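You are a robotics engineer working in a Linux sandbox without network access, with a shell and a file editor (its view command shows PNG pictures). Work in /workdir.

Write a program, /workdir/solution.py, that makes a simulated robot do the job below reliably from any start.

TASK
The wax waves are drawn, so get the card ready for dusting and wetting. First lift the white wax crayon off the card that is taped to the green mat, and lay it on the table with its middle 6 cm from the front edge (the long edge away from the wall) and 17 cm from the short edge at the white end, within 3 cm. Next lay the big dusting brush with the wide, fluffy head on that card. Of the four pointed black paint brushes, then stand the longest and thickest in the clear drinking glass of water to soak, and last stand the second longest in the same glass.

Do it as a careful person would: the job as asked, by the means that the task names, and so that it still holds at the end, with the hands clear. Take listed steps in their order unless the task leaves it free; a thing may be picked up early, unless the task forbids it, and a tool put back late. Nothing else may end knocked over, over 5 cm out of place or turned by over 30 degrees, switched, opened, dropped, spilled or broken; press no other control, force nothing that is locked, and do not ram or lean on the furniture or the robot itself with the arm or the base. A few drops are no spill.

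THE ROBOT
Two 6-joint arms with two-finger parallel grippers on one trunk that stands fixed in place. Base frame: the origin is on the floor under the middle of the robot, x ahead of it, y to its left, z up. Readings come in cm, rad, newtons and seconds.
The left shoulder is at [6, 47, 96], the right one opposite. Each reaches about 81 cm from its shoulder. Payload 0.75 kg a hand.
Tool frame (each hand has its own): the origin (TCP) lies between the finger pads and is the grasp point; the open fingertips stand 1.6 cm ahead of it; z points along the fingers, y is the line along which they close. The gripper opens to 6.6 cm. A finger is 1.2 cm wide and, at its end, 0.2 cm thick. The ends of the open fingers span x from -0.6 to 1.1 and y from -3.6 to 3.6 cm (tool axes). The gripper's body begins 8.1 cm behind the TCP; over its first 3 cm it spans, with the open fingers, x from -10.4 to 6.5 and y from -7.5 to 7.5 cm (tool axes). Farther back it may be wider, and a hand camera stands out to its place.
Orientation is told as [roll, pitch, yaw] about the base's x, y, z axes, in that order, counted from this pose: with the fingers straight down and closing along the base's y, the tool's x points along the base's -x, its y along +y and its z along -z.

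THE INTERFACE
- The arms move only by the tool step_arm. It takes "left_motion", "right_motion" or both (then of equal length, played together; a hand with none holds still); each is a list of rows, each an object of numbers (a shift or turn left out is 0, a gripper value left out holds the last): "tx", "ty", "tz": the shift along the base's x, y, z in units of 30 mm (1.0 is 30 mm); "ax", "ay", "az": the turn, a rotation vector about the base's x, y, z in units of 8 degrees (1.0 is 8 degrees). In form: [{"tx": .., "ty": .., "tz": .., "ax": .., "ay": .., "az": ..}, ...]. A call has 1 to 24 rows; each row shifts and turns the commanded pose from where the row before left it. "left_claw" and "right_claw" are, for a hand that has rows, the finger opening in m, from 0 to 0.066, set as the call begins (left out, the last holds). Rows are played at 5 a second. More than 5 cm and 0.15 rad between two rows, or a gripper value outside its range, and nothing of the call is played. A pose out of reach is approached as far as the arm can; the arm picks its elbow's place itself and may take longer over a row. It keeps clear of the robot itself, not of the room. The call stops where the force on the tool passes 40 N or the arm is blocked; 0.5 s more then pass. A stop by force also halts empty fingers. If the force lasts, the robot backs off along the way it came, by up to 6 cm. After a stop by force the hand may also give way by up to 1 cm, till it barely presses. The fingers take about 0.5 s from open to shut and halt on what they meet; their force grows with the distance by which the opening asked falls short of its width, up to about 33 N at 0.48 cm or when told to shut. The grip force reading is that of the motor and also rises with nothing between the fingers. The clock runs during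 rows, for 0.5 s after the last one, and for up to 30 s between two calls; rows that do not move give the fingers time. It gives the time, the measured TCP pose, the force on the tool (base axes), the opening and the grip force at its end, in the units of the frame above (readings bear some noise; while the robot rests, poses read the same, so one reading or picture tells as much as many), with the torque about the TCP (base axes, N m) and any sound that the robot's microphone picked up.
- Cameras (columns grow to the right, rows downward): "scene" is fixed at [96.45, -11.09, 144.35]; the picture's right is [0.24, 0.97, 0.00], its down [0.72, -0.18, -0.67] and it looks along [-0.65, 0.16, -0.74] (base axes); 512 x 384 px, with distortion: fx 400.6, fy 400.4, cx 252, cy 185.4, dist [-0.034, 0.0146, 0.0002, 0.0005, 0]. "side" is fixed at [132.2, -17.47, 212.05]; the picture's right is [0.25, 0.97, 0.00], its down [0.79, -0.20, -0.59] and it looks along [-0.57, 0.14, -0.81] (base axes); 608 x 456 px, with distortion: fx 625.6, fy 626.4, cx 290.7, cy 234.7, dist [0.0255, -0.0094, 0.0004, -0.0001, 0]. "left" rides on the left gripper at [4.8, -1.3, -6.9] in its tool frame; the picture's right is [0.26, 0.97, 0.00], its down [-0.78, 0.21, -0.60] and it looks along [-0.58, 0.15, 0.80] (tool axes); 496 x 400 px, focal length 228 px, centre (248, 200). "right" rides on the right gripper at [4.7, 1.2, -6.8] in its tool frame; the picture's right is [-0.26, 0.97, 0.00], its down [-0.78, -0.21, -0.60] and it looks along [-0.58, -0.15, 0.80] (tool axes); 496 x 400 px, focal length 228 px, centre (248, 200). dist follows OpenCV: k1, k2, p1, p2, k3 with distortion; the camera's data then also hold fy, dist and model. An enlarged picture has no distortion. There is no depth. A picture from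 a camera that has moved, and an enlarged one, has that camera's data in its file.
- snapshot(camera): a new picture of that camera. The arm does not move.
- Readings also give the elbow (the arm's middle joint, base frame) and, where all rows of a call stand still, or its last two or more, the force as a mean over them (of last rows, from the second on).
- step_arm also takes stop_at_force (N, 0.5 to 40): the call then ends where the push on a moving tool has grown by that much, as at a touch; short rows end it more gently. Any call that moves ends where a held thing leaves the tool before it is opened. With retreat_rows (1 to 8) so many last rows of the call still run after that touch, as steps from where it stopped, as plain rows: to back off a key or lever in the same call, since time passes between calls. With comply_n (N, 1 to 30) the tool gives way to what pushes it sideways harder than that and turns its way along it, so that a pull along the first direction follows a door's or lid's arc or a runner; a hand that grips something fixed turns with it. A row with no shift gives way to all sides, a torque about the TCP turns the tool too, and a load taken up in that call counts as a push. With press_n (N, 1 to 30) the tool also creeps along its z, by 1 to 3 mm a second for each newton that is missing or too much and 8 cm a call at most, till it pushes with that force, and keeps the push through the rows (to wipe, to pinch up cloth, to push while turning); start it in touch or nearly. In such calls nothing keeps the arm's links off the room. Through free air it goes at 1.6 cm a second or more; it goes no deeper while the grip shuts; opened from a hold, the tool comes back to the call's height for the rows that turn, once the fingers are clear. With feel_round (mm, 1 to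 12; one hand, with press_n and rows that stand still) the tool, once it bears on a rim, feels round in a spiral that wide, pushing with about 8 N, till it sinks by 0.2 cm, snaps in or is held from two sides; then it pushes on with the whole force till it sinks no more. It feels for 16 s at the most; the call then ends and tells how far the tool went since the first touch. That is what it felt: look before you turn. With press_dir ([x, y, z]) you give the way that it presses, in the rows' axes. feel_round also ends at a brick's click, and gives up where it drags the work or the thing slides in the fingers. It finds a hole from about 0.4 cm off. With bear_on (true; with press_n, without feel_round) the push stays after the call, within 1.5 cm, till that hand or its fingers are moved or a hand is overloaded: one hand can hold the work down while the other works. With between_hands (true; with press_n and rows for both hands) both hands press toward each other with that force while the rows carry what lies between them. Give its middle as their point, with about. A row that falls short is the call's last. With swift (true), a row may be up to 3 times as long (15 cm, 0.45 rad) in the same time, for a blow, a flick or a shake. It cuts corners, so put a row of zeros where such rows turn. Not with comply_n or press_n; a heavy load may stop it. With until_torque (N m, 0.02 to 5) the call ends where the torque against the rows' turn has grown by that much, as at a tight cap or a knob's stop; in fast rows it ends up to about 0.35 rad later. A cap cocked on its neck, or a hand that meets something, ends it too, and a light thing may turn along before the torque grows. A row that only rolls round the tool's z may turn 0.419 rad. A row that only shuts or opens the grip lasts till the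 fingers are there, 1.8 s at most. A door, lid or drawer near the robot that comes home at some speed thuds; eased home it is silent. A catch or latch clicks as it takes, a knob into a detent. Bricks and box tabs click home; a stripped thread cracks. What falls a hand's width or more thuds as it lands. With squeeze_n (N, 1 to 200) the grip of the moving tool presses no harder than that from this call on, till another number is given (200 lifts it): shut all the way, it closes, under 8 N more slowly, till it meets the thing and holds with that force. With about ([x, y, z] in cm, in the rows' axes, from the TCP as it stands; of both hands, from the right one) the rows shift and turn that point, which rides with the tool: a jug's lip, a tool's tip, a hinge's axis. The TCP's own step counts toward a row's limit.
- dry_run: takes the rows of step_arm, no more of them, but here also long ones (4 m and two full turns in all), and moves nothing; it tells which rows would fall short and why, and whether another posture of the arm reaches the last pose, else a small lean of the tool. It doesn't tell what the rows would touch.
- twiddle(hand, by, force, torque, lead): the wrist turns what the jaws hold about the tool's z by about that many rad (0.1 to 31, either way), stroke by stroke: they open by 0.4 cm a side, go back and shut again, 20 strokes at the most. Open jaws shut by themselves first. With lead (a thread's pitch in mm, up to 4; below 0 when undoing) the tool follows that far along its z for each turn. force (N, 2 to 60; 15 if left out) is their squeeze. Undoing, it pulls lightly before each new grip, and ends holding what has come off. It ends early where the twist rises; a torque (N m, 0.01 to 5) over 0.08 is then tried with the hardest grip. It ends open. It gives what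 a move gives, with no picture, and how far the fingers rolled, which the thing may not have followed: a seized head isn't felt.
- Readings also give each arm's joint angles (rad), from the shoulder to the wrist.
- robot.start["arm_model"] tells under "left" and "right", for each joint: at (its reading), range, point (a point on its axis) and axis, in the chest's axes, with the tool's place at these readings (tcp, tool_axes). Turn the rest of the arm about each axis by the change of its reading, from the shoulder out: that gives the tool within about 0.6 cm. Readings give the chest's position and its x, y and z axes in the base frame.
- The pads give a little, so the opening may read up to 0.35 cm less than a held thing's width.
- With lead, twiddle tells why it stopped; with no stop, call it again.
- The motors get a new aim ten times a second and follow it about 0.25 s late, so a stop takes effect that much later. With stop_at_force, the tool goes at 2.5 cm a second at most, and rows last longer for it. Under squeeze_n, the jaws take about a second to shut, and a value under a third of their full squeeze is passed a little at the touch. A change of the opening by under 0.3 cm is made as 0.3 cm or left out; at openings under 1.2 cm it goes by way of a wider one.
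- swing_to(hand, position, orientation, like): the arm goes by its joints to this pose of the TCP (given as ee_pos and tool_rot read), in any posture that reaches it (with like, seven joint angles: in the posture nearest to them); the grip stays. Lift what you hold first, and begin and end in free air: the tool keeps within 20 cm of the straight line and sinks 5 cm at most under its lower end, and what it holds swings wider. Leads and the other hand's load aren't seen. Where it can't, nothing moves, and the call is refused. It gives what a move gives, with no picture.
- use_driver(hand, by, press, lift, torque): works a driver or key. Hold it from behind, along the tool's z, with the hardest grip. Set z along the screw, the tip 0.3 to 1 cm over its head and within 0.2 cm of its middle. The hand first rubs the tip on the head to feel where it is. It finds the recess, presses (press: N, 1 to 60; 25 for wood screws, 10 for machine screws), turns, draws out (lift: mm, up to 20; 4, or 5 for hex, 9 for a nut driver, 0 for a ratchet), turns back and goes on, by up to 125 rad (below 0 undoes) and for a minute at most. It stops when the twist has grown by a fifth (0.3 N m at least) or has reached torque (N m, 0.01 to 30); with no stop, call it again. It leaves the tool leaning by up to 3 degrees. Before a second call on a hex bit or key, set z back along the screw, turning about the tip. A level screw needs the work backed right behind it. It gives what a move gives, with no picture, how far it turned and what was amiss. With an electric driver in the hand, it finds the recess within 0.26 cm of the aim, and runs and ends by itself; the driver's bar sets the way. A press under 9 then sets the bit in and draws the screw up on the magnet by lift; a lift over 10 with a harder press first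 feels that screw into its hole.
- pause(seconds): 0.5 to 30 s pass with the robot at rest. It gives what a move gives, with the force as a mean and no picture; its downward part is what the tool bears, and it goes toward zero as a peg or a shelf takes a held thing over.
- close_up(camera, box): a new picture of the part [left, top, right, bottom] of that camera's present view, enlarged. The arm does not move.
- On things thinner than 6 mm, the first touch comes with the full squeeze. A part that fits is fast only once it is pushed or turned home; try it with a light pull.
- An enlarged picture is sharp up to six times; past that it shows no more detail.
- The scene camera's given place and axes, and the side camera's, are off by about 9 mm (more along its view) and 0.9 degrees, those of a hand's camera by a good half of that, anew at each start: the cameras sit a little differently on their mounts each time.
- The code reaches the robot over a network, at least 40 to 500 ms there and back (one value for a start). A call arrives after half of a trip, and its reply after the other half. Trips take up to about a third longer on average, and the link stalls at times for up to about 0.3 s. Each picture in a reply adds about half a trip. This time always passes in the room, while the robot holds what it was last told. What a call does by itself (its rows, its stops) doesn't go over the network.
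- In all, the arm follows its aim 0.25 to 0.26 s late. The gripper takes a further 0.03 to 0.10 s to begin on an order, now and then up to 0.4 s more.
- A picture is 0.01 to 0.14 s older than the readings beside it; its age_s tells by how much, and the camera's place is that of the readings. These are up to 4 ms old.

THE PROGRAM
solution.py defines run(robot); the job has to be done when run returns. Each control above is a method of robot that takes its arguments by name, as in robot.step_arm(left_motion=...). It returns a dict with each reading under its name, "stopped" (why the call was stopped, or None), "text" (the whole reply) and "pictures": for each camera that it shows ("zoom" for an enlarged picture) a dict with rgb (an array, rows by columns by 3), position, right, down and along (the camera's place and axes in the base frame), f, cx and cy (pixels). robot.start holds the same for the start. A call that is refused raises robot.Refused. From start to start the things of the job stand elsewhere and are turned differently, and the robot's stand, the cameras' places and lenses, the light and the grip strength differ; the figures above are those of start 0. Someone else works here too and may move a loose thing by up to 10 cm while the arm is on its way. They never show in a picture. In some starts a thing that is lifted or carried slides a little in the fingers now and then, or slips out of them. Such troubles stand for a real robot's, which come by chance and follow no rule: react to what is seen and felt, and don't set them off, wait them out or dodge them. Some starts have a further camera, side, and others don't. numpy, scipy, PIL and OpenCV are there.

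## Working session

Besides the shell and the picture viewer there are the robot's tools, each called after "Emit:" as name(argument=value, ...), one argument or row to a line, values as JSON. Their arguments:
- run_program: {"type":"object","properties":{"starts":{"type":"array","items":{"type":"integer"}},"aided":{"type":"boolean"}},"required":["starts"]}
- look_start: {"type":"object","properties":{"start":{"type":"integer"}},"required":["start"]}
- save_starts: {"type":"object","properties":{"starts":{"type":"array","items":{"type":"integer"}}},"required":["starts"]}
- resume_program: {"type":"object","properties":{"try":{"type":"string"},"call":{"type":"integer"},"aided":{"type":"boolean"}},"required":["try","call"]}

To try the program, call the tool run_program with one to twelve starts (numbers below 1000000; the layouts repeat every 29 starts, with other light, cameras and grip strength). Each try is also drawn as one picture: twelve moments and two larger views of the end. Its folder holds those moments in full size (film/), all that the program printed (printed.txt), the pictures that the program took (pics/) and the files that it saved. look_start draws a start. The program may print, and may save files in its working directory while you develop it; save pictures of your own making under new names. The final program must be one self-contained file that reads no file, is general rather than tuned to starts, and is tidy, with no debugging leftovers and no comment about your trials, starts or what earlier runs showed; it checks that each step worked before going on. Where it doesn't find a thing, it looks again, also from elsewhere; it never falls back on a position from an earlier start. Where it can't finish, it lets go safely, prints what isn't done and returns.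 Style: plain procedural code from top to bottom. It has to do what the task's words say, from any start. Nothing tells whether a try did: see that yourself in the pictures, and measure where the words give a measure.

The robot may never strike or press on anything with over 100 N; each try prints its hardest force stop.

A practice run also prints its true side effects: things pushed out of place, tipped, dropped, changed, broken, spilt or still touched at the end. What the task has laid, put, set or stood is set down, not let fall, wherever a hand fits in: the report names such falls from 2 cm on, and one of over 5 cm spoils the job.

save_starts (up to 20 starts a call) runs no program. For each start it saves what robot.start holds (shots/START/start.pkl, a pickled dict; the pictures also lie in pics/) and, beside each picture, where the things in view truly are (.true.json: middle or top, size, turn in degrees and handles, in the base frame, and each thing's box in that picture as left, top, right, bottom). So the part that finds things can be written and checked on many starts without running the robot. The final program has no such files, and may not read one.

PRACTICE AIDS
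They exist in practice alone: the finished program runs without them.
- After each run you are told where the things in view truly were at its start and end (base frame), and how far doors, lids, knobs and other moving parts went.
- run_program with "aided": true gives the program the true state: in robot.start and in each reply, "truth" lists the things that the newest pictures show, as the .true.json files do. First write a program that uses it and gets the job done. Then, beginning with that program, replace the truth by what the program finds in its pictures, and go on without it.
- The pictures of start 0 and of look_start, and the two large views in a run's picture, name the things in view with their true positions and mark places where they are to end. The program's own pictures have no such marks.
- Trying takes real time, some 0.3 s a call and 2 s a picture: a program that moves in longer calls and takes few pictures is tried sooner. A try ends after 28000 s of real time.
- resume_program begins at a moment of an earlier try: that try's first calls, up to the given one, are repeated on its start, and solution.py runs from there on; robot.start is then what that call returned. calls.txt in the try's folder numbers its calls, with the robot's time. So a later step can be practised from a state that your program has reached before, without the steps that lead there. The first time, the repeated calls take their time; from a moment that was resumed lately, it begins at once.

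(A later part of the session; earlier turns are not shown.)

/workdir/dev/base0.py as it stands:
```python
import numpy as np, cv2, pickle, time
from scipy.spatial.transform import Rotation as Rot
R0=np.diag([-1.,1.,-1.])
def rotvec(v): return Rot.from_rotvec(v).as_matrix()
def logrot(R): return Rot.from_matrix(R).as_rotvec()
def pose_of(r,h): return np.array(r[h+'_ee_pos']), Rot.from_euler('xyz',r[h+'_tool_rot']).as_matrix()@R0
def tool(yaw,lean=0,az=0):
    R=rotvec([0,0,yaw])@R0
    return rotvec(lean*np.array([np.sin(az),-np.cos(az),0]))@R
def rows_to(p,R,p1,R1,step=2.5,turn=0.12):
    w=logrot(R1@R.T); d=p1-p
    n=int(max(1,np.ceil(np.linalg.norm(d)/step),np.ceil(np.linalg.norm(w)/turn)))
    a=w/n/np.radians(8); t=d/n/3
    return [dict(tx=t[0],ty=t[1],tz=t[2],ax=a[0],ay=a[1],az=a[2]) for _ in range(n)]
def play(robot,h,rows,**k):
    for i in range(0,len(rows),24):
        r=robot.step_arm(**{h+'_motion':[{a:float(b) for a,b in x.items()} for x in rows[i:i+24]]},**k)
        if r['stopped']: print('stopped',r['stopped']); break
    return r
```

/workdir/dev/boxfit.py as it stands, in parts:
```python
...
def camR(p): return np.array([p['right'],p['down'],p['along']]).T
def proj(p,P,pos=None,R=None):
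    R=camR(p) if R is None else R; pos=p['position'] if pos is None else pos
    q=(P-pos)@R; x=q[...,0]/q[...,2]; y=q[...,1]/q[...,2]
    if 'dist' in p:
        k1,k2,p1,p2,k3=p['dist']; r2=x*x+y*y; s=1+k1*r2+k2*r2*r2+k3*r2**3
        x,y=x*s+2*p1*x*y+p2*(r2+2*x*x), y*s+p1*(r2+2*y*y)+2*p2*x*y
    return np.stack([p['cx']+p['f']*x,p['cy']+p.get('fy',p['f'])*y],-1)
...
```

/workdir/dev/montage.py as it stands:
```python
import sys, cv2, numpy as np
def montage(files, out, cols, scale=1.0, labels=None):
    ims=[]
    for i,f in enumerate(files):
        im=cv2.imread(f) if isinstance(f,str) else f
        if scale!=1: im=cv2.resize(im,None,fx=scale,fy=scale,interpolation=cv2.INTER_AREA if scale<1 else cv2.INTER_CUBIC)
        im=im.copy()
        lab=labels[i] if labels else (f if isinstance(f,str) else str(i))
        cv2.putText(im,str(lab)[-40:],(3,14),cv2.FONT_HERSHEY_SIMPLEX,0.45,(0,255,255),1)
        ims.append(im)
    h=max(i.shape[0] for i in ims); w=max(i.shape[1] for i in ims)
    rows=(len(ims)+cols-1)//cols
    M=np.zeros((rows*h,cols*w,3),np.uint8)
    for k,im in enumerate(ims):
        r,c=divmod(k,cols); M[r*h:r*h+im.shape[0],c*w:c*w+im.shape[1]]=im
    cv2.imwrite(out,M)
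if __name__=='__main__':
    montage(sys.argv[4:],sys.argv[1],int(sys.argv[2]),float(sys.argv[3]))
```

View /workdir/dev/m1.png

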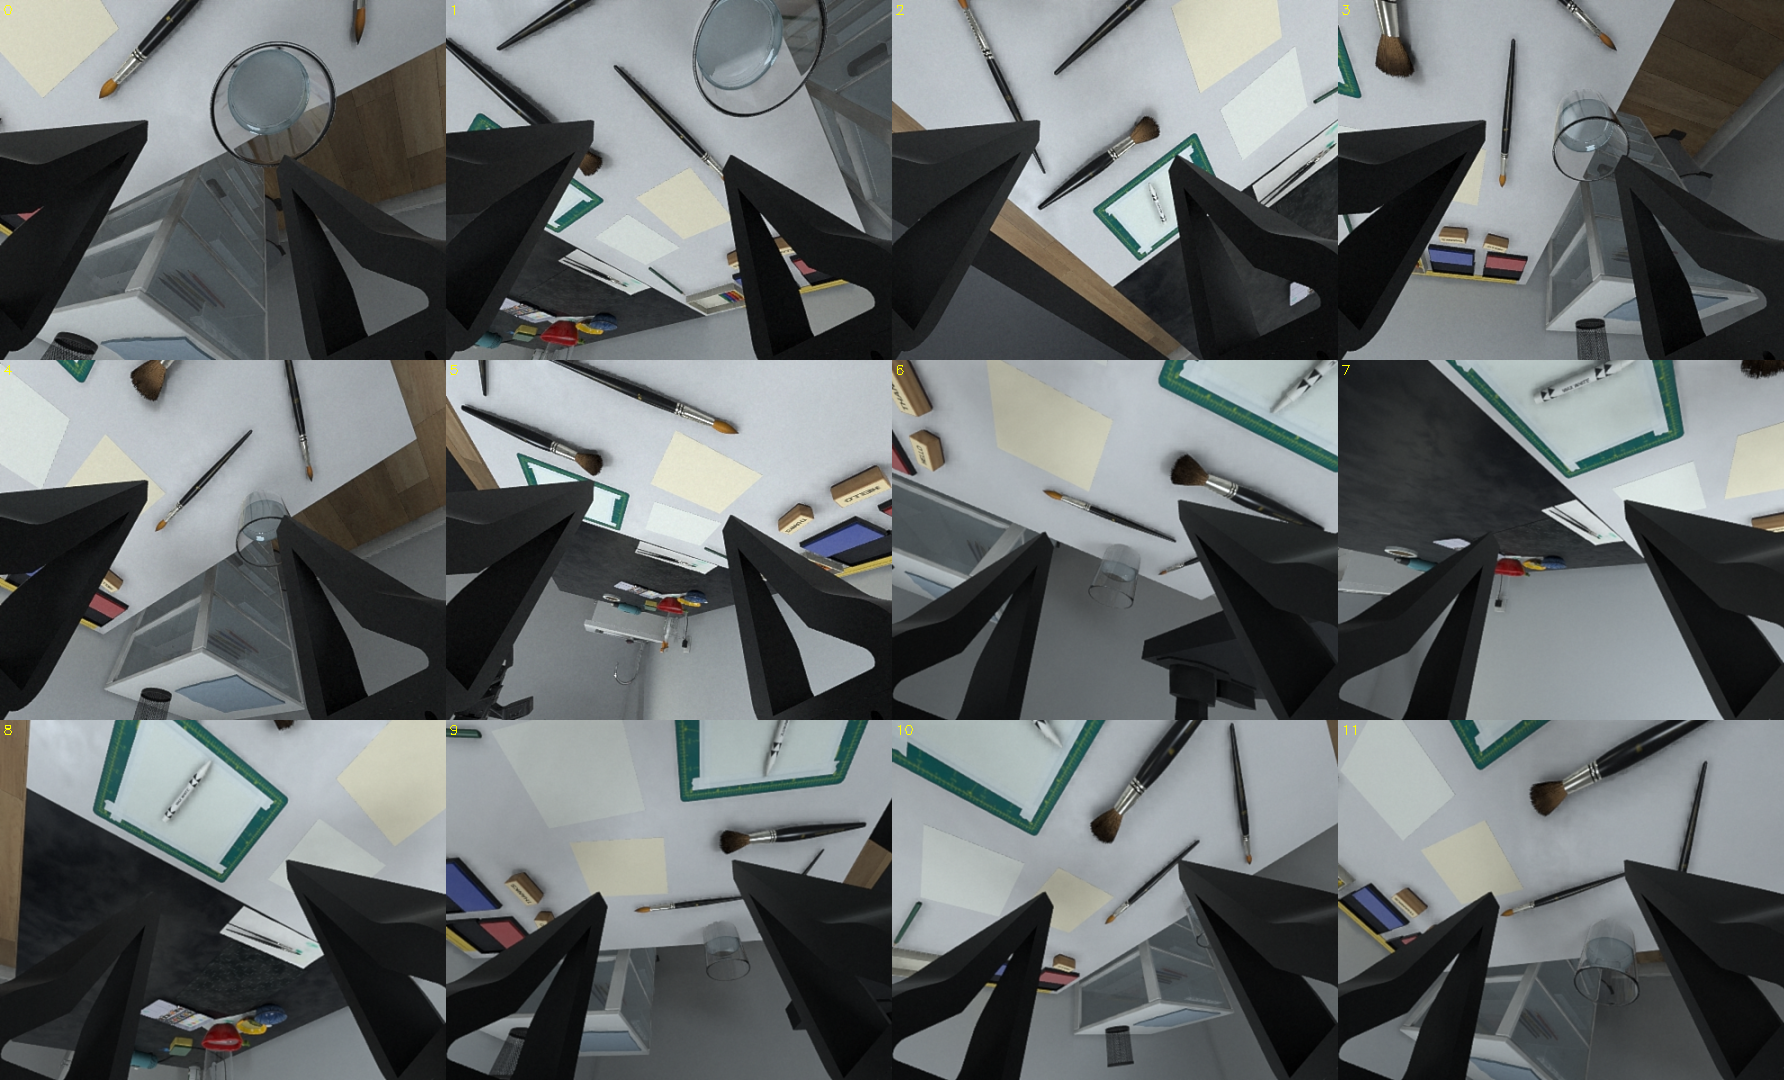

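```bash
cd /workdir; cat > dev/track.py <<'E'
import numpy as np, pickle, sys, cv2, itertools
sys.path.insert(0,'/workdir/dev')
from base0 import *
from boxfit import camR, proj
from scipy.ndimage import map_coordinates
from scipy.optimize import least_squares
def feats(rgb):
    f=rgb.astype(np.float32)+8
    L=np.log(f)
    return np.stack([L.mean(2), (L[...,0]-L[...,2])*3, (L[...,1]-L[...,0])*1.5],-1)
def model(things,layoutB):
    T={t['name']:t for t in things if 'centre' in t}
    P=[];N=[];C=[]
    def seg(a,b,z,n,c,step=0.6):
        k=int(np.linalg.norm(b-a)/step)
        for s in np.linspace(0.06,0.94,k): P.append([*(a+(b-a)*s),z]); N.append([*n,0]); C.append(c)
    def rect(t,z,c):
        a=np.radians(t['yaw']); u=np.array([np.cos(a),np.sin(a)]); v=np.array([-u[1],u[0]]); o=np.array(t['centre'][:2]); w,h=np.array(t['size'][:2])/2
        seg(o-u*w-v*h,o+u*w-v*h,z,v,c); seg(o-u*w+v*h,o+u*w+v*h,z,-v,c); seg(o-u*w-v*h,o-u*w+v*h,z,u,c); seg(o+u*w-v*h,o+u*w+v*h,z,-u,c)
    if layoutB: o=np.array([22.63,8.48]); a=-np.pi/4
    else: o=np.array([22.,20.]); a=-np.pi/2
    u=np.array([np.cos(a),np.sin(a)]); v=np.array([-u[1],u[0]])
    rect(dict(centre=o+u*39+v*17,size=[14.9,19.8],yaw=np.degrees(a)),76.15,[-0.3,0,1])
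    rect(dict(centre=o+u*22+v*37,size=[10.8,14],yaw=np.degrees(a)-3),76.0,[0,1,0])
    seg(o,o+u*47,76,v,[1,0,0]); seg(o,o+v*60,76,u,[1,0,0],1.0); seg(o+u*48,o+u*48+v*32,76,-u,[1,0,0],1.0)
    for n in ('thick paint brush','medium paint brush','soft dusting brush'):
        t=T[n]; a=np.radians(t['yaw']); d=np.array([np.cos(a),np.sin(a)]); c=np.array(t['centre'][:2]); l=t['size'][0]/2
        if n[0]!='s': seg(c-d*l*0.9,c+d*l*0.2,76.45,np.array([-d[1],d[0]]),[9,0,0])
    return np.array(P),np.array(N),np.array(C,float)
def fingermask(pics):
    m=np.median([p['rgb'].max(2) for p in pics],0); mx=np.percentile([p['rgb'].max(2) for p in pics],90,axis=0)
    return cv2.dilate((mx<95).astype(np.uint8),np.ones((9,9)))>0
def track(p,M,mask=None,x0=None,coarse=True,ranges=(10,6,4,3,2,2)):
    P,N,C=M; F=feats(p['rgb']); Rc=camR(p); H,W=F.shape[:2]
    mask=np.zeros((H,W),bool) if mask is None else mask
    ridge=C[:,0]==9; Cc=np.where(ridge[:,None],[1,0,0],C)
    x=np.zeros(6) if x0 is None else x0.copy()
    def pr(x,P): return proj(p,P,p['position']+x[:3],rotvec(x[3:])@Rc)
    def vis(x):
        uv=pr(x,P); z=(P-p['position'])@Rc[:,2]
        ok=(z>3)&(uv[:,0]>3)&(uv[:,0]<W-4)&(uv[:,1]>3)&(uv[:,1]<H-4)
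        ok[ok]&=~mask[uv[ok,1].astype(int),uv[ok,0].astype(int)]
        t=pr(x,P+np.cross(N,[0,0,1])*.01)-uv; n=np.stack([t[:,1],-t[:,0]],1); n/=np.linalg.norm(n,axis=1)[:,None]
        n*=np.sign(((pr(x,P+N*.01)-uv)*n).sum(1))[:,None]
        return uv,n,ok
    if coarse:
        B=cv2.GaussianBlur(F,(0,0),3); gx=cv2.Sobel(B,-1,1,0)/8; gy=cv2.Sobel(B,-1,0,1)/8
        D=cv2.GaussianBlur(F[...,0],(0,0),8)-B[...,0]
        best=(-1e9,None)
        for w in itertools.product(np.radians(np.arange(-7.5,7.6,1.25)),repeat=3):
            y=x+np.r_[0,0,0,w]; uv,n,ok=vis(y); i=uv[ok,1].astype(int); j=uv[ok,0].astype(int)
            s=((gx[i,j]*n[ok,:1]+gy[i,j]*n[ok,1:])*Cc[ok]).sum(1)*10; s=np.where(ridge[ok],D[i,j]*3,s)
            s=np.clip(s,-0.3,0.7).sum()-0.1*ok.sum()
            if s>best[0]: best=(s,y)
        x=best[1]
    B=cv2.GaussianBlur(F,(0,0),1.0)
    for rg in ranges:
        uv,n,ok=vis(x); s=np.arange(-rg-8,rg+8.01,0.5)
        q=uv[ok,None]+n[ok,None]*s[None,:,None]
        prof=sum(map_coordinates(B[...,k],[q[...,1]-.5,q[...,0]-.5],order=1,mode='nearest')*Cc[ok,k,None] for k in range(3))
        lin=np.exp(np.clip(prof,-20,20)); lin/=lin.max(1,keepdims=True)
        g=np.gradient(lin,axis=1)
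        from scipy.ndimage import gaussian_filter1d as gf
        g=np.where(ridge[ok,None],(gf(lin,14,axis=1)-gf(lin,5,axis=1))*.3,g)[:,16:-16]; s=s[16:-16]
        k=np.clip(g.argmax(1),1,len(s)-2); I=np.arange(len(k)); a,b,c=g[I,k-1],g[I,k],g[I,k+1]
        off=s[k]+0.5*np.clip(0.5*(a-c)/np.minimum(a-2*b+c,-1e-9),-1,1)
        good=(b>0.015)&(b>=a)&(b>=c); tgt=(uv[ok]+n[ok]*off[:,None])[good]; nn=n[ok][good]; PP=P[ok][good]
        f=lambda y: np.r_[((pr(y,PP)-tgt)*nn).sum(1),y[:3]/2,y[3:]/0.15]
        sol=least_squares(f,x,loss='cauchy',f_scale=max(0.5,rg/5),x_scale=[1,1,1,.03,.03,.03]); x=sol.x
    r=f(x)[:-6]; cov=np.linalg.inv(sol.jac.T@sol.jac)
    return x,dict(n=int(ok.sum()),inl=int((abs(r)<1).sum()),rms=float(np.median(abs(r))),sd=np.sqrt(np.diag(cov)),uv=vis(x)[0][ok],cov=cov)
if __name__=='__main__':
    from montage import montage
    for s in map(int,sys.argv[1:]):
        D=pickle.load(open(f'runs/004_start{s}/log.pkl','rb')); L=D['log']
        M=model(D['start']['truth'],s%29==3); out=[];ims=[]
        for h in ('left','right'):
            E=[e for e in L if e['h']==h]; mask=fingermask([e['pic'] for e in E])
            for e in E:
                x,info=track(e['pic'],M,mask); e['x']=x; e['info']=info
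                p,R=pose_of(e['r'],h); dR=rotvec(x[3:]); dp=e['pic']['position']+x[:3]+dR@(p-e['pic']['position'])-p
                print(s,h[0],np.round(p),'dTCP',np.round(dp,2),'rot',np.round(np.degrees(x[3:]),1),'tool',np.round(np.degrees(R.T@x[3:]),1),info['inl'],info['n'],np.round(info['sd'][:3].max(),2))
                im=e['pic']['rgb'][...,::-1].copy()
                for a in info['uv']: cv2.circle(im,(int(a[0]),int(a[1])),1,(0,0,255),-1)
                ims.append(im)
        montage(ims,f'dev/tr{s}.png',8,0.5); pickle.dump(D,open(f'dev/tr{s}.pkl','wb'))
E
time python3 dev/track.py 2
```

```text
2 l [45. 15. 92.] dTCP [-0.36  0.48  0.31] rot [1.7 0.7 0.4] tool [-1.7 -0.7 -0.3] 78 91 0.32
2 l [41.  9. 93.] dTCP [0.37 0.7  0.55] rot [1.4 0.7 0.7] tool [-0.2  1.5 -0.7] 168 197 0.13
2 l [35.  0. 95.] dTCP [0.44 0.5  0.54] rot [ 0.4 -0.1  0.9] tool [ 0.5  0.5 -0.7] 197 219 0.12
2 l [37. 10. 96.] dTCP [0.27 0.47 0.61] rot [2.2 0.2 0.9] tool [-2.3  0.1 -0.6] 112 119 0.13
2 l [39.  4. 98.] dTCP [-0.2   0.43  0.37] rot [ 2.3 -0.1  0.8] tool [-2.  -1.4 -0.6] 142 151 0.15
2 l [52. 12. 97.] dTCP [0.17 0.51 0.09] rot [1.2 1.1 0.2] tool [ 0.8  1.3 -0.6] 229 231 0.12
2 l [36.  4. 92.] dTCP [-0.08  0.88  0.03] rot [1.1 0.2 0.1] tool [-1.1  0.4 -0. ] 170 188 0.13
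2 l [46. 10. 97.] dTCP [0.37 0.66 0.26] rot [1.1 1.1 0.6] tool [ 0.4  1.5 -0.7] 171 189 0.15
2 l [45.  9. 93.] dTCP [0.02 0.42 0.31] rot [2.4 0.9 0.4] tool [-2.4  0.6 -0.8] 137 149 0.11
2 l [38. 15. 97.] dTCP [0.33 0.67 0.17] rot [ 1.   0.9 -0. ] tool [ 0.5  1.3 -0.2] 241 246 0.1
2 l [42. -1. 90.] dTCP [ 0.04  0.71 -0.12] rot [ 0.8  0.8 -0.5] tool [ 0.3  1.2 -0. ] 174 185 0.1
2 l [42.  8. 89.] dTCP [0.18 0.67 0.22] rot [1.2 0.2 0.6] tool [-0.5  1.1 -0.5] 137 158 0.1
2 l [36. 15. 94.] dTCP [0.02 0.45 0.57] rot [2.1 0.5 0.7] tool [-2.3  0.3 -0.2] 106 123 0.15
2 l [37. -1. 91.] dTCP [0.   0.96 0.24] rot [ 1.4 -0.2  0.3] tool [-1.3  0.1 -0.4] 149 176 0.11
2 l [48. 14. 92.] dTCP [ 0.49 -0.45  0.84] rot [4.8 2.8 1.4] tool [-5.1  2.  -1.6] 70 78 0.59
2 l [40.  1. 94.] dTCP [0.22 1.05 0.21] rot [ 0.6 -0.2  0.5] tool [-0.6  0.4 -0.4] 155 171 0.17
2 r [ 47. -10.  94.] dTCP [ 0.06 -0.92 -0.46] rot [ 0.  -0.1  0.1] tool [ 0.1 -0.  -0.1] 178 189 0.1
2 r [ 35. -17.  92.] dTCP [-0.62  0.49 -0.55] rot [-1.2  1.3 -0.3] tool [ 1.5  0.8 -0.7] 131 131 0.11
2 r [ 42. -16.  97.] dTCP [-0.32  1.25  0.02] rot [-0.7  1.2  0.3] tool [ 1.3  0.4 -0.4] 168 177 0.18
2 r [ 50. -14.  98.] dTCP [-0.38 -0.91 -0.14] rot [0.1 0.5 0.5] tool [-0.5 -0.1 -0.5] 195 217 0.11
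2 r [ 38. -10.  94.] dTCP [-0.71 -0.46 -0.22] rot [-0.5  0.8  0.6] tool [-0.5  0.9 -0.4] 176 188 0.09
2 r [38. -2. 94.] dTCP [-0.6  -0.92 -0.39] rot [-0.5  0.7  0.3] tool [-0.6  0.5 -0.5] 146 164 0.09
2 r [ 52. -16.  97.] dTCP [-0.3  -0.95 -0.35] rot [0.  0.1 0.4] tool [-0.3 -0.1 -0.3] 158 166 0.16
2 r [38. -3. 94.] dTCP [-0.59 -0.86 -0.3 ] rot [-0.1  0.5  0.5] tool [-0.6  0.2 -0.4] 168 185 0.08
2 r [38. -6. 95.] dTCP [-0.8  -0.12  0.06] rot [-0.4  1.1  0.8] tool [-0.4  1.2 -0.7] 218 225 0.07
2 r [38. -2. 94.] dTCP [-0.63 -0.89 -0.27] rot [-0.3  0.8  0.5] tool [-0.7  0.4 -0.6] 174 193 0.09
2 r [48. -8. 95.] dTCP [-0.71  0.21 -0.06] rot [0.4 1.2 1.2] tool [-0.3  1.4 -1. ] 143 165 0.11
2 r [ 36. -11.  99.] dTCP [-0.6  -0.91 -0.28] rot [-0.8  0.7 -0.1] tool [-0.7  0.7 -0.4] 193 227 0.09
2 r [40. -5. 96.] dTCP [-0.85  0.63 -0.14] rot [-0.5  0.9  0.7] tool [ 0.5  0.9 -0.7] 178 203 0.13
2 r [36. -5. 90.] dTCP [-0.52 -0.77 -0.44] rot [-0.7  0.8  0.1] tool [-0.4  0.9 -0.3] 152 181 0.14
2 r [ 35. -12.  92.] dTCP [-0.8  -0.41  0.03] rot [-0.3  0.6  0.6] tool [-0.4  0.7 -0.4] 209 221 0.11
2 r [38.  1. 97.] dTCP [ 0.17 -1.   -0.15] rot [-0.8  0.4  0.3] tool [-0.6  0.2 -0.7] 180 189 0.12
real	0m23.775s
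user	0m23.555s
sys	0m0.312s
```

View /workdir/dev/tr2.png

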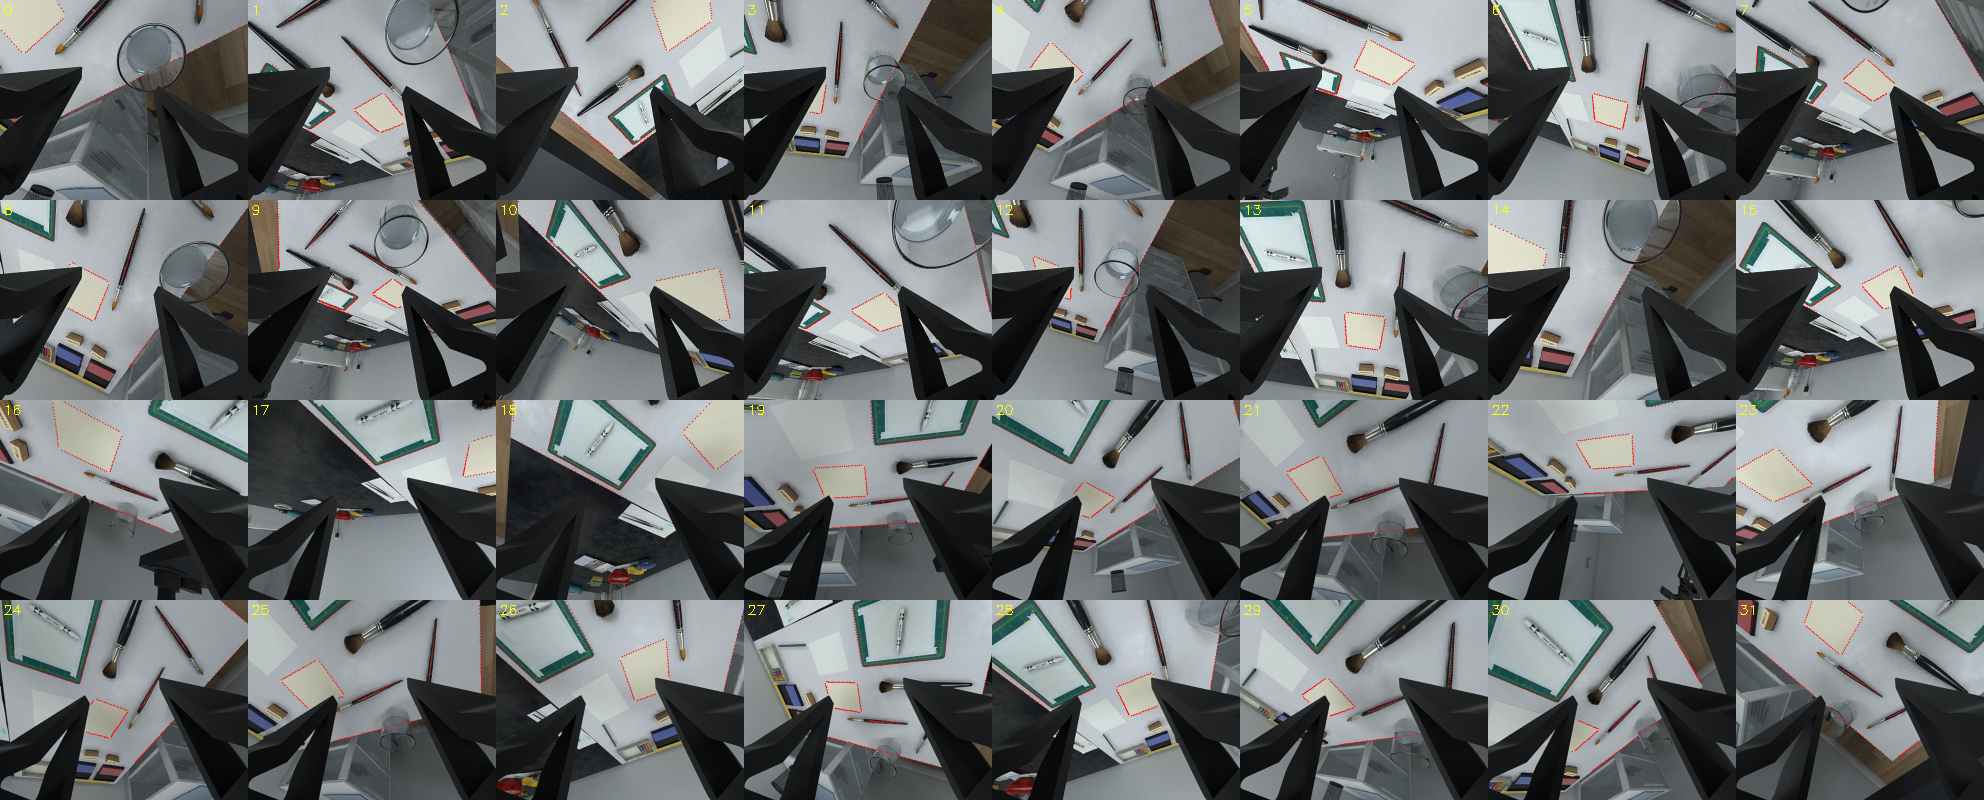

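```bash
cd /workdir; (python3 dev/track.py 3 > dev/o3.txt &  python3 dev/track.py 31 32 > dev/o31.txt; wait); cat dev/o3.txt dev/o31.txt | awk 'NR%3==0' | cut -c1-120
cat > dev/errmodel.py <<'E'
import numpy as np, pickle, sys
sys.path.insert(0,'/workdir/dev')
from base0 import *
def chain(model,q):
    R=np.eye(3); t=np.zeros(3); A=[];P=[]
    for i in range(7):
        a=np.array(model['axis'][i]); p=np.array(model['point'][i])
        if not a.any(): continue
        a=a/np.linalg.norm(a); A.append(R@a); P.append(R@p+t)
        Q=rotvec(a*(q[i]-model['at'][i])); t=t+R@(p-Q@p); R=R@Q
    o=np.array([0,0,96.])
    return np.array(A),np.array(P)+o,R@model['tcp']+t+o,R@np.array(model['tool_axes']).T
if __name__=='__main__':
  for s in (2,3,31,32):
    D=pickle.load(open(f'dev/tr{s}.pkl','rb'))
    for h in ('left','right'):
        E=[e for e in D['log'] if e['h']==h]; m=D['start']['arm_model'][h]
        rows=[];ys=[];W=[];fk=[]
        for e in E:
            q=e['r'][h+'_joint angles']; A,P,tcp,Rt=chain(m,q); p,R=pose_of(e['r'],h); fk.append(np.r_[tcp-p,np.degrees(logrot(Rt@R.T))])
            c=e['pic']['position']
            J=np.r_[np.cross(A,c-P).T,A.T]
            Hh=np.zeros((6,6)); Hh[:3,:3]=R; Hh[3:,3:]=R
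            com=p-11*R[:,2]
            g=np.einsum('ij,ij->i',np.cross(com-P,[0,0,-1.]),A)/50
            F=np.array(e['r'][h+'_mean force']); T=np.array(e['r'][h+'_wrist_torque'])
            tau=np.einsum('ij,ij->i',np.cross((p-P)/100,F)+T,A)
            rows.append(dict(H=Hh,J=J,G=J*g,S=J*np.sign(g),T=J*np.tanh(tau/.3))); ys.append(e['x']); W.append(np.linalg.cholesky(np.linalg.inv(e['info']['cov']+np.diag([.05]*3+[.001]*3)**2)).T)
        ys=np.array(ys)
        print(s,h,'fk err',np.round(np.abs(fk).max(0),2),'raw rms',np.round(np.sqrt((ys**2).mean(0))*[1,1,1,57,57,57],2))
        pri=dict(H=[.4]*3+[.01]*3,J=[.03]*6,G=[.02]*6,S=[.01]*6,T=[.01]*6)
        for keys in ('H','HJ','HJG','HJT','HJGT'):
            X=np.array([np.hstack([r[k] for k in keys]) for r in rows]); pr=np.concatenate([pri[k] for k in keys])
            def solve(I):
                A=np.vstack([W[i]@X[i] for i in I]+[np.diag(1/pr)]); b=np.r_[np.concatenate([W[i]@ys[i] for i in I]),np.zeros(len(pr))]
                return np.linalg.lstsq(A,b,rcond=None)[0]
            n=len(E); res=np.array([ys[i]-X[i]@solve([j for j in range(n) if j!=i]) for i in range(n)]); th=solve(range(n))
            print('   ',keys.ljust(5),'loo med',np.round(np.median(abs(res),0)*1.48*[1,1,1,57,57,57],2), np.round(np.r_[th[:3],th[3:]*57.3],1) if keys in('HJGT',) else '')
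E
python3 dev/errmodel.py
```

```text
3 l [35.  0. 95.] dTCP [ 0.84  0.73 -0.23] rot [ 3.8 -0.3  0.5] tool [2.6 2.7 0.8] 155 179 0.13
3 l [52. 12. 97.] dTCP [ 0.02  0.36 -0.52] rot [ 2.9  1.5 -1.4] tool [1.6 3.1 0.5] 217 225 0.19
3 l [45.  8. 93.] dTCP [ 0.1   0.71 -0.51] rot [ 3.   2.  -1.4] tool [-3.2  2.1  0.5] 210 219 0.08
3 l [42.  8. 89.] dTCP [ 0.54  0.82 -0.52] rot [ 3.4  1.5 -0.9] tool [-0.5  3.7  0.9] 217 243 0.08
3 l [48. 14. 92.] dTCP [ 0.17  0.86 -0.24] rot [ 3.1  2.2 -0.6] tool [-3.4  1.8  0.5] 123 135 0.12
3 r [ 35. -17.  92.] dTCP [-0.1  -0.15  0.7 ] rot [-1.7 -1.3 -3.3] tool [ 2.9 -1.3  2.4] 62 62 0.75
3 r [ 38. -10.  94.] dTCP [ 0.19 -0.76  0.27] rot [-1.5  0.7 -2.8] tool [1.1 1.5 2.7] 278 323 0.08
3 r [37. -3. 94.] dTCP [ 0.37 -0.64  0.02] rot [-1.6  0.2 -2.9] tool [0.7 1.5 2.8] 206 227 0.12
3 r [48. -9. 95.] dTCP [-1.01 -0.89 -0.2 ] rot [-1.4 -1.3 -3.3] tool [ 1.5 -1.9  2.9] 171 185 0.22
3 r [36. -5. 90.] dTCP [ 0.39 -0.62  0.58] rot [-0.8 -0.8 -3.1] tool [1.3 1.3 2.8] 295 330 0.1
31 l [45. 15. 92.] dTCP [ 0.   -0.15  0.27] rot [1.7 1.1 0. ] tool [-2.  -0.4  0. ] 74 89 0.28
31 l [37. 10. 96.] dTCP [ 0.2  -0.21  0.35] rot [2.4 0.6 0.6] tool [-2.5  0.6 -0.3] 100 111 0.13
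31 l [36.  4. 92.] dTCP [-0.29  0.24 -0.22] rot [ 1.   0.2 -0. ] tool [-0.9  0.4  0.1] 176 187 0.15
31 l [38. 15. 97.] dTCP [-0.34  0.47  0.02] rot [ 1.5  0.8 -0.2] tool [0.3 1.7 0.1] 241 245 0.1
31 l [35. 15. 94.] dTCP [-0.12 -0.34  0.48] rot [2.6 0.8 0.4] tool [-2.7  0.6  0.2] 99 118 0.16
31 l [40.  1. 94.] dTCP [-0.38  0.74  0.04] rot [ 1.  -0.1  0.3] tool [-0.7  0.8 -0.1] 157 174 0.17
31 r [ 42. -16.  97.] dTCP [ 0.29 -0.17 -0.25] rot [1.5 1.9 0.1] tool [ 0.1  2.4 -0. ] 136 171 0.27
31 r [38. -2. 93.] dTCP [-0.45 -0.16 -1.29] rot [-0.   0.9  0.6] tool [-0.8  0.1 -0.7] 145 164 0.08
31 r [38. -6. 95.] dTCP [-0.3   0.46 -0.91] rot [0.3 0.9 0.8] tool [-0.8  0.6 -0.8] 216 219 0.08
31 r [ 36. -11.  99.] dTCP [-0.35 -0.32 -1.29] rot [-0.5  1.1  0.3] tool [-1.   0.3 -0.7] 206 235 0.08
31 r [ 34. -12.  92.] dTCP [-0.6   0.54 -0.73] rot [0.2 0.5 0.6] tool [-0.6  0.2 -0.5] 204 212 0.1
32 l [41.  9. 93.] dTCP [-0.12  0.57 -0.07] rot [ 3.   1.6 -0.9] tool [-0.4  3.4  0.8] 260 272 0.07
32 l [39.  4. 98.] dTCP [ 0.53  0.16 -0.1 ] rot [ 3.3  0.8 -0.5] tool [-3.2 -1.1  0.7] 219 223 0.09
32 l [46. 11. 97.] dTCP [-0.38  0.48 -0.38] rot [ 2.9  1.7 -1.1] tool [0.6 3.3 0.9] 248 264 0.09
32 l [42. -1. 90.] dTCP [-0.78  0.11 -0.64] rot [ 2.7  0.6 -2.2] tool [-0.3  3.2  1.5] 133 133 0.16
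32 l [37. -0. 91.] dTCP [-0.03  0.23 -0.59] rot [ 3.2  0.  -1. ] tool [-3.1  1.1  0.7] 195 204 0.14
32 r [ 47. -10.  94.] dTCP [-0.44  0.13 -0.09] rot [-1.1  1.4 -2.9] tool [-1.3  1.   2.9] 189 215 0.1
32 r [ 50. -14.  98.] dTCP [0.03 0.15 0.26] rot [-1.7  1.  -3.3] tool [-0.9  1.7  3.4] 252 321 0.1
32 r [ 52. -17.  97.] dTCP [-0.22  0.28  0.36] rot [-1.   2.3 -2.3] tool [-1.1  1.5  2.8] 262 292 0.13
32 r [38. -2. 94.] dTCP [0.23 0.07 0.01] rot [-1.4 -0.2 -3.5] tool [0.6 1.7 3.3] 275 317 0.08
32 r [40. -5. 96.] dTCP [ 0.2  -0.2  -0.08] rot [-1.4 -0.4 -3.3] tool [ 1.7 -1.1  3. ] 185 228 0.13
32 r [39.  1. 98.] dTCP [-0.09 -0.36 -0.39] rot [ 0.7 -0.3 -3.7] tool [-0.8  0.8  3.6] 177 198 0.13
2 left fk err [0.06 0.04 0.06 0.08 0.11 0.09] raw rms [0.34 0.58 0.44 1.89 0.93 0.63]
    H     loo med [0.26 0.1  0.15 0.96 0.99 0.34] 
    HJ    loo med [0.2  0.33 0.14 0.5  0.29 0.24] 
    HJG   loo med [0.19 0.35 0.14 0.57 0.22 0.25] 
    HJT   loo med [0.16 0.34 0.19 0.54 0.26 0.26] 
    HJGT  loo med [0.16 0.33 0.17 0.57 0.22 0.26] [ 0.2  0.3 -0.5 -0.  -0.4 -0.1  0.   1.4 -1.3 -0.9  1.9  0.7  0.  -0.6
  0.4 -0.6  0.2 -0.   0.  -0.   0.1  0.  -0.1 -0.1]
2 right fk err [0.06 0.05 0.1  0.15 0.12 0.08] raw rms [0.49 0.78 0.25 0.55 0.81 0.55]
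    H     loo med [0.08 0.22 0.16 0.43 0.57 0.19] 
    HJ    loo med [0.12 0.17 0.11 0.25 0.21 0.12] 
    HJG   loo med [0.12 0.17 0.11 0.27 0.17 0.15] 
    HJT   loo med [0.11 0.19 0.14 0.26 0.2  0.12] 
    HJGT  loo med [0.12 0.18 0.16 0.21 0.18 0.15] [ 0.8  0.5 -0.2  0.2  0.3 -0.1 -0.4  0.5  0.   0.8  0.5 -1.  -0.  -0.1
 -0.7 -1.2 -1.3 -0.  -0.   0.   0.  -0.1 -0.   0.4]
3 left fk err [0.08 0.04 0.06 0.16 0.12 0.11] raw rms [0.59 0.46 0.32 3.35 1.51 0.98]
    H     loo med [0.5  0.24 0.14 2.93 1.33 0.49] 
    HJ    loo med [0.12 0.19 0.17 0.16 0.19 0.11] 
    HJG   loo med [0.09 0.2  0.12 0.24 0.14 0.1 ] 
    HJT   loo med [0.1  0.18 0.11 0.15 0.18 0.14] 
    HJGT  loo med [0.09 0.22 0.13 0.24 0.17 0.13] [-0.1  0.1 -0.2 -0.2  0.3  0.1 -0.4  2.9 -3.  -1.2  3.6 -0.6  0.  -1.
  1.3 -3.1  0.3 -0.   0.  -0.   0.   0.  -0.  -0.1]
3 right fk err [0.06 0.05 0.07 0.13 0.07 0.16] raw rms [0.43 0.35 0.6  1.78 1.07 3.03]
    H     loo med [0.19 0.25 0.24 0.8  1.47 0.27] 
    HJ    loo med [0.22 0.13 0.18 0.31 0.19 0.14] 
    HJG   loo med [0.24 0.13 0.16 0.3  0.22 0.15] 
    HJT   loo med [0.21 0.18 0.22 0.35 0.21 0.11] 
    HJGT  loo med [0.24 0.2  0.21 0.32 0.21 0.13] [ 0.1 -0.5 -0.7  0.3 -0.1  0.5  0.2  1.2  0.  -1.1  1.6  2.8 -0.  -0.3
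 -1.5 -0.4 -0.3 -0.   0.  -0.   0.1  0.  -0.1 -0.4]
31 left fk err [0.06 0.06 0.09 0.12 0.08 0.1 ] raw rms [0.35 0.62 0.33 2.   0.98 0.43]
    H     loo med [0.28 0.27 0.14 0.85 1.02 0.37] 
    HJ    loo med [0.13 0.37 0.12 0.72 0.33 0.2 ] 
    HJG   loo med [0.12 0.36 0.16 0.66 0.25 0.2 ] 
    HJT   loo med [0.14 0.36 0.13 0.71 0.28 0.24] 
    HJGT  loo med [0.13 0.36 0.15 0.67 0.25 0.24] [ 0.3 -0.3 -0.3 -0.2 -0.   0.   0.   1.3 -1.2 -0.8  1.9  0.4  0.  -0.7
  0.2 -0.2  0.1  0.   0.   0.  -0.   0.   0.  -0. ]
31 right fk err [0.05 0.06 0.07 0.14 0.14 0.1 ] raw rms [0.53 0.34 1.01 0.63 0.91 0.64]
    H     loo med [0.21 0.18 0.22 0.32 0.57 0.28] 
    HJ    loo med [0.14 0.14 0.23 0.25 0.21 0.19] 
    HJG   loo med [0.14 0.15 0.21 0.28 0.22 0.19] 
    HJT   loo med [0.11 0.14 0.22 0.34 0.2  0.22] 
    HJGT  loo med [0.12 0.15 0.22 0.33 0.2  0.23] [ 0.   0.5  0.7  0.1 -0.1 -0.2 -0.3 -0.  -0.1  0.9  0.5 -0.8 -0.   0.3
 -0.2 -0.4 -0.8  0.  -0.   0.  -0.  -0.1  0.1 -0.3]
32 left fk err [0.07 0.07 0.07 0.16 0.09 0.16] raw rms [0.4  0.33 0.19 3.07 1.36 1.14]
    H     loo med [0.36 0.29 0.15 2.45 1.8  0.48] 
    HJ    loo med [0.22 0.24 0.18 0.21 0.3  0.15] 
    HJG   loo med [0.14 0.22 0.16 0.21 0.19 0.12] 
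    HJT   loo med [0.21 0.2  0.17 0.18 0.28 0.2 ] 
    HJGT  loo med [0.17 0.21 0.16 0.24 0.16 0.16] [ 0.1 -0.6 -0.4  0.1  0.1  0.1 -0.3  3.  -2.8 -1.2  3.5 -0.7 -0.  -1.1
  0.9 -3.4  0.2 -0.   0.   0.1 -0.1  0.   0.  -0. ]
32 right fk err [0.05 0.05 0.07 0.09 0.11 0.12] raw rms [0.38 0.46 0.47 1.67 1.15 3.23]
    H     loo med [0.17 0.25 0.27 0.79 1.46 0.24] 
    HJ    loo med [0.23 0.2  0.23 0.24 0.29 0.15] 
    HJG   loo med [0.25 0.18 0.27 0.26 0.28 0.16] 
    HJT   loo med [0.2  0.19 0.29 0.35 0.36 0.14] 
    HJGT  loo med [0.23 0.2  0.29 0.38 0.33 0.17] [-0.4  0.1 -0.2  0.1 -0.2  0.3  0.1  1.3 -0.1 -1.1  1.6  3.2  0.  -0.5
 -1.4 -0.4 -0.6  0.   0.1 -0.   0.1  0.  -0.2 -0.3]
```

```bash
cd /workdir; cat dev/base0.py > solution.py; cat >> solution.py <<'E'
def run(robot):
    r=robot.start
    cmd={h:pose_of(r,h) for h in ('left','right')}
    log=[]
    def go(h,p,R,**k):
        rr=play(robot,h,rows_to(*cmd[h],np.array(p,float),R)+[{}]*2,**k); cmd[h]=(np.array(p,float),R); return rr
    go('right',[32,-42,104],tool(0))
    S=r['pictures']['scene']; Rc=np.array([S['right'],S['down'],S['along']]).T
    p=np.array([54,0,90.]); v=p+[0,0,0]-S['position']; v/=np.linalg.norm(v)
    z=np.array([0,0,-1.]); z-=v*(v@z); z/=np.linalg.norm(z)
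    p=np.array([46,2,86.])
    for name,R in (('x',np.array([v,np.cross(z,v),z]).T),('y',np.array([np.cross(z,v),-v,z]).T)):
        print(np.linalg.det(R))
        for w in (0.066,0.015):
            rr=go('left',p,R,left_claw=w)
            c=(p-7*z-S['position'])@Rc; u=S['cx']+S['f']*c[0]/c[2]; vv=S['cy']+S['f']*c[1]/c[2]
            s=robot.close_up(camera='scene',box=[int(u-120),int(vv-90),int(u+120),int(vv+90)])
            log.append(dict(r={k:v for k,v in rr.items() if k not in('truth','pictures')},pic=s['pictures']['zoom']))
    pickle.dump(log,open('log.pkl','wb'))
E
```

```text
(no output)
```

Emit:
run_program(
  starts=[7],
)

```text
start 7: the program ran to its end; ended at 15 s after 9 calls; force stops 0; side effects: none; picture: runs/005_start7/film.png
truly, at the start (base frame, cm): white wax crayon middle [37.9, -17.8, 76.7], turned 79.0 degrees; front of the craft table top [35.5, -55.0, 76.0], turned -90.0 degrees; soft dusting brush middle [34.0, -6.0, 77.0], turned 0.0 degrees; watercolour card middle [38.8, -18.9, 76.2], turned -90.0 degrees; thick paint brush middle [48.0, 2.9, 76.6], turned -90.0 degrees; medium paint brush middle [29.3, 9.9, 76.4], turned -120.0 degrees; right-edge tape strip middle [38.9, -24.4, 76.3], turned -179.0 degrees; small craft mat middle [39.0, -19.0, 76.1], turned -90.0 degrees; top-edge tape strip middle [45.7, -18.9, 76.2], turned -90.0 degrees; bottom-edge tape strip middle [31.8, -18.9, 76.2], turned -90.0 degrees; left-edge tape strip middle [39.0, -13.5, 76.3], turned 180.0 degrees; brush glass middle [40.8, 13.8, 80.6], turned -178.0 degrees; practice card middle [61.0, -16.0, 76.0], turned -86.0 degrees; fine paint brush middle [62.2, -32.6, 76.3], turned 4.0 degrees; thin paint brush middle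 [64.2, -33.5, 76.4], turned 7.0 degrees; narrow brush towel middle [66.1, -32.2, 76.0], its own corners [[54.6, -28.4, 76.0], [54.8, -36.4, 76.0], [77.7, -35.9, 76.2], [77.5, -28.0, 76.1]], 100% lying open
truly, at the end (base frame, cm): white wax crayon middle [37.9, -17.8, 76.7], turned 79.0 degrees; front of the craft table top [35.5, -55.0, 76.0], turned -90.0 degrees; soft dusting brush middle [34.0, -6.0, 77.0], turned 0.0 degrees; watercolour card middle [38.8, -18.9, 76.2], turned -90.0 degrees; thick paint brush middle [48.0, 2.9, 76.6], turned -90.0 degrees; medium paint brush middle [29.3, 9.9, 76.4], turned -120.0 degrees; brush glass middle [40.8, 13.8, 80.6], turned -178.0 degrees; flat greeting card middle [59.0, -2.0, 76.0], turned -93.0 degrees; left-edge tape strip middle [39.0, -13.5, 76.3], turned 180.0 degrees; top-edge tape strip middle [45.7, -18.9, 76.2], turned -90.0 degrees; small craft mat middle [39.0, -19.0, 76.1], turned -90.0 degrees; practice card middle [61.0, -16.0, 76.0], turned -86.0 degrees; bottom-edge tape strip middle [31.8, -18.9, 76.2], turned -90.0 degrees; right-edge tape strip middle [38.9, -24.4, 76.3], turned -179.0 degrees; thanks stamp middle [76.0, -1.0, 77.3], turned -82.0 degrees; hello stamp middle [77.0, 8.0, 77.3], turned -102.0 degrees
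1.0
1.0
```

```bash
cd /workdir; python3 - <<'E'
import sys; sys.path.insert(0,'dev')
from montage import montage
from boxfit import *
L=pickle.load(open('runs/005_start7/log.pkl','rb'))
ims=[]
for k,e in enumerate(L):
    p,R=pose_of(e['r'],'left'); ax=1 if k<2 else 0
    a=np.arange(-14,14,0.033); z=np.arange(-20,4,0.033)
    P=p+a[None,:,None]*R[:,ax]+z[:,None,None]*R[:,2]
    uv=proj(e['pic'],P).astype(np.float32)
    im=cv2.remap(e['pic']['rgb'][...,::-1],uv[...,0],uv[...,1],cv2.INTER_CUBIC)
    im=(255*(im/255.)**0.5).astype(np.uint8)
    for t in range(-14,15,2): cv2.line(im,(int((t+14)/.033),0),(int((t+14)/.033),800),(0,0,255) if t==0 else (0,160,0),1); cv2.putText(im,str(t),(int((t+14)/.033),720),0,.5,(0,0,255))
    for t in range(-20,4,2): cv2.line(im,(0,int((t+20)/.033)),(900,int((t+20)/.033)),(0,0,255) if t==0 else (0,160,0),1); cv2.putText(im,str(t),(0,int((t+20)/.033)),0,.5,(0,0,255))
    ims.append(im)
montage(ims,'dev/m1.png',2)
E
```

```text
(no output)
```

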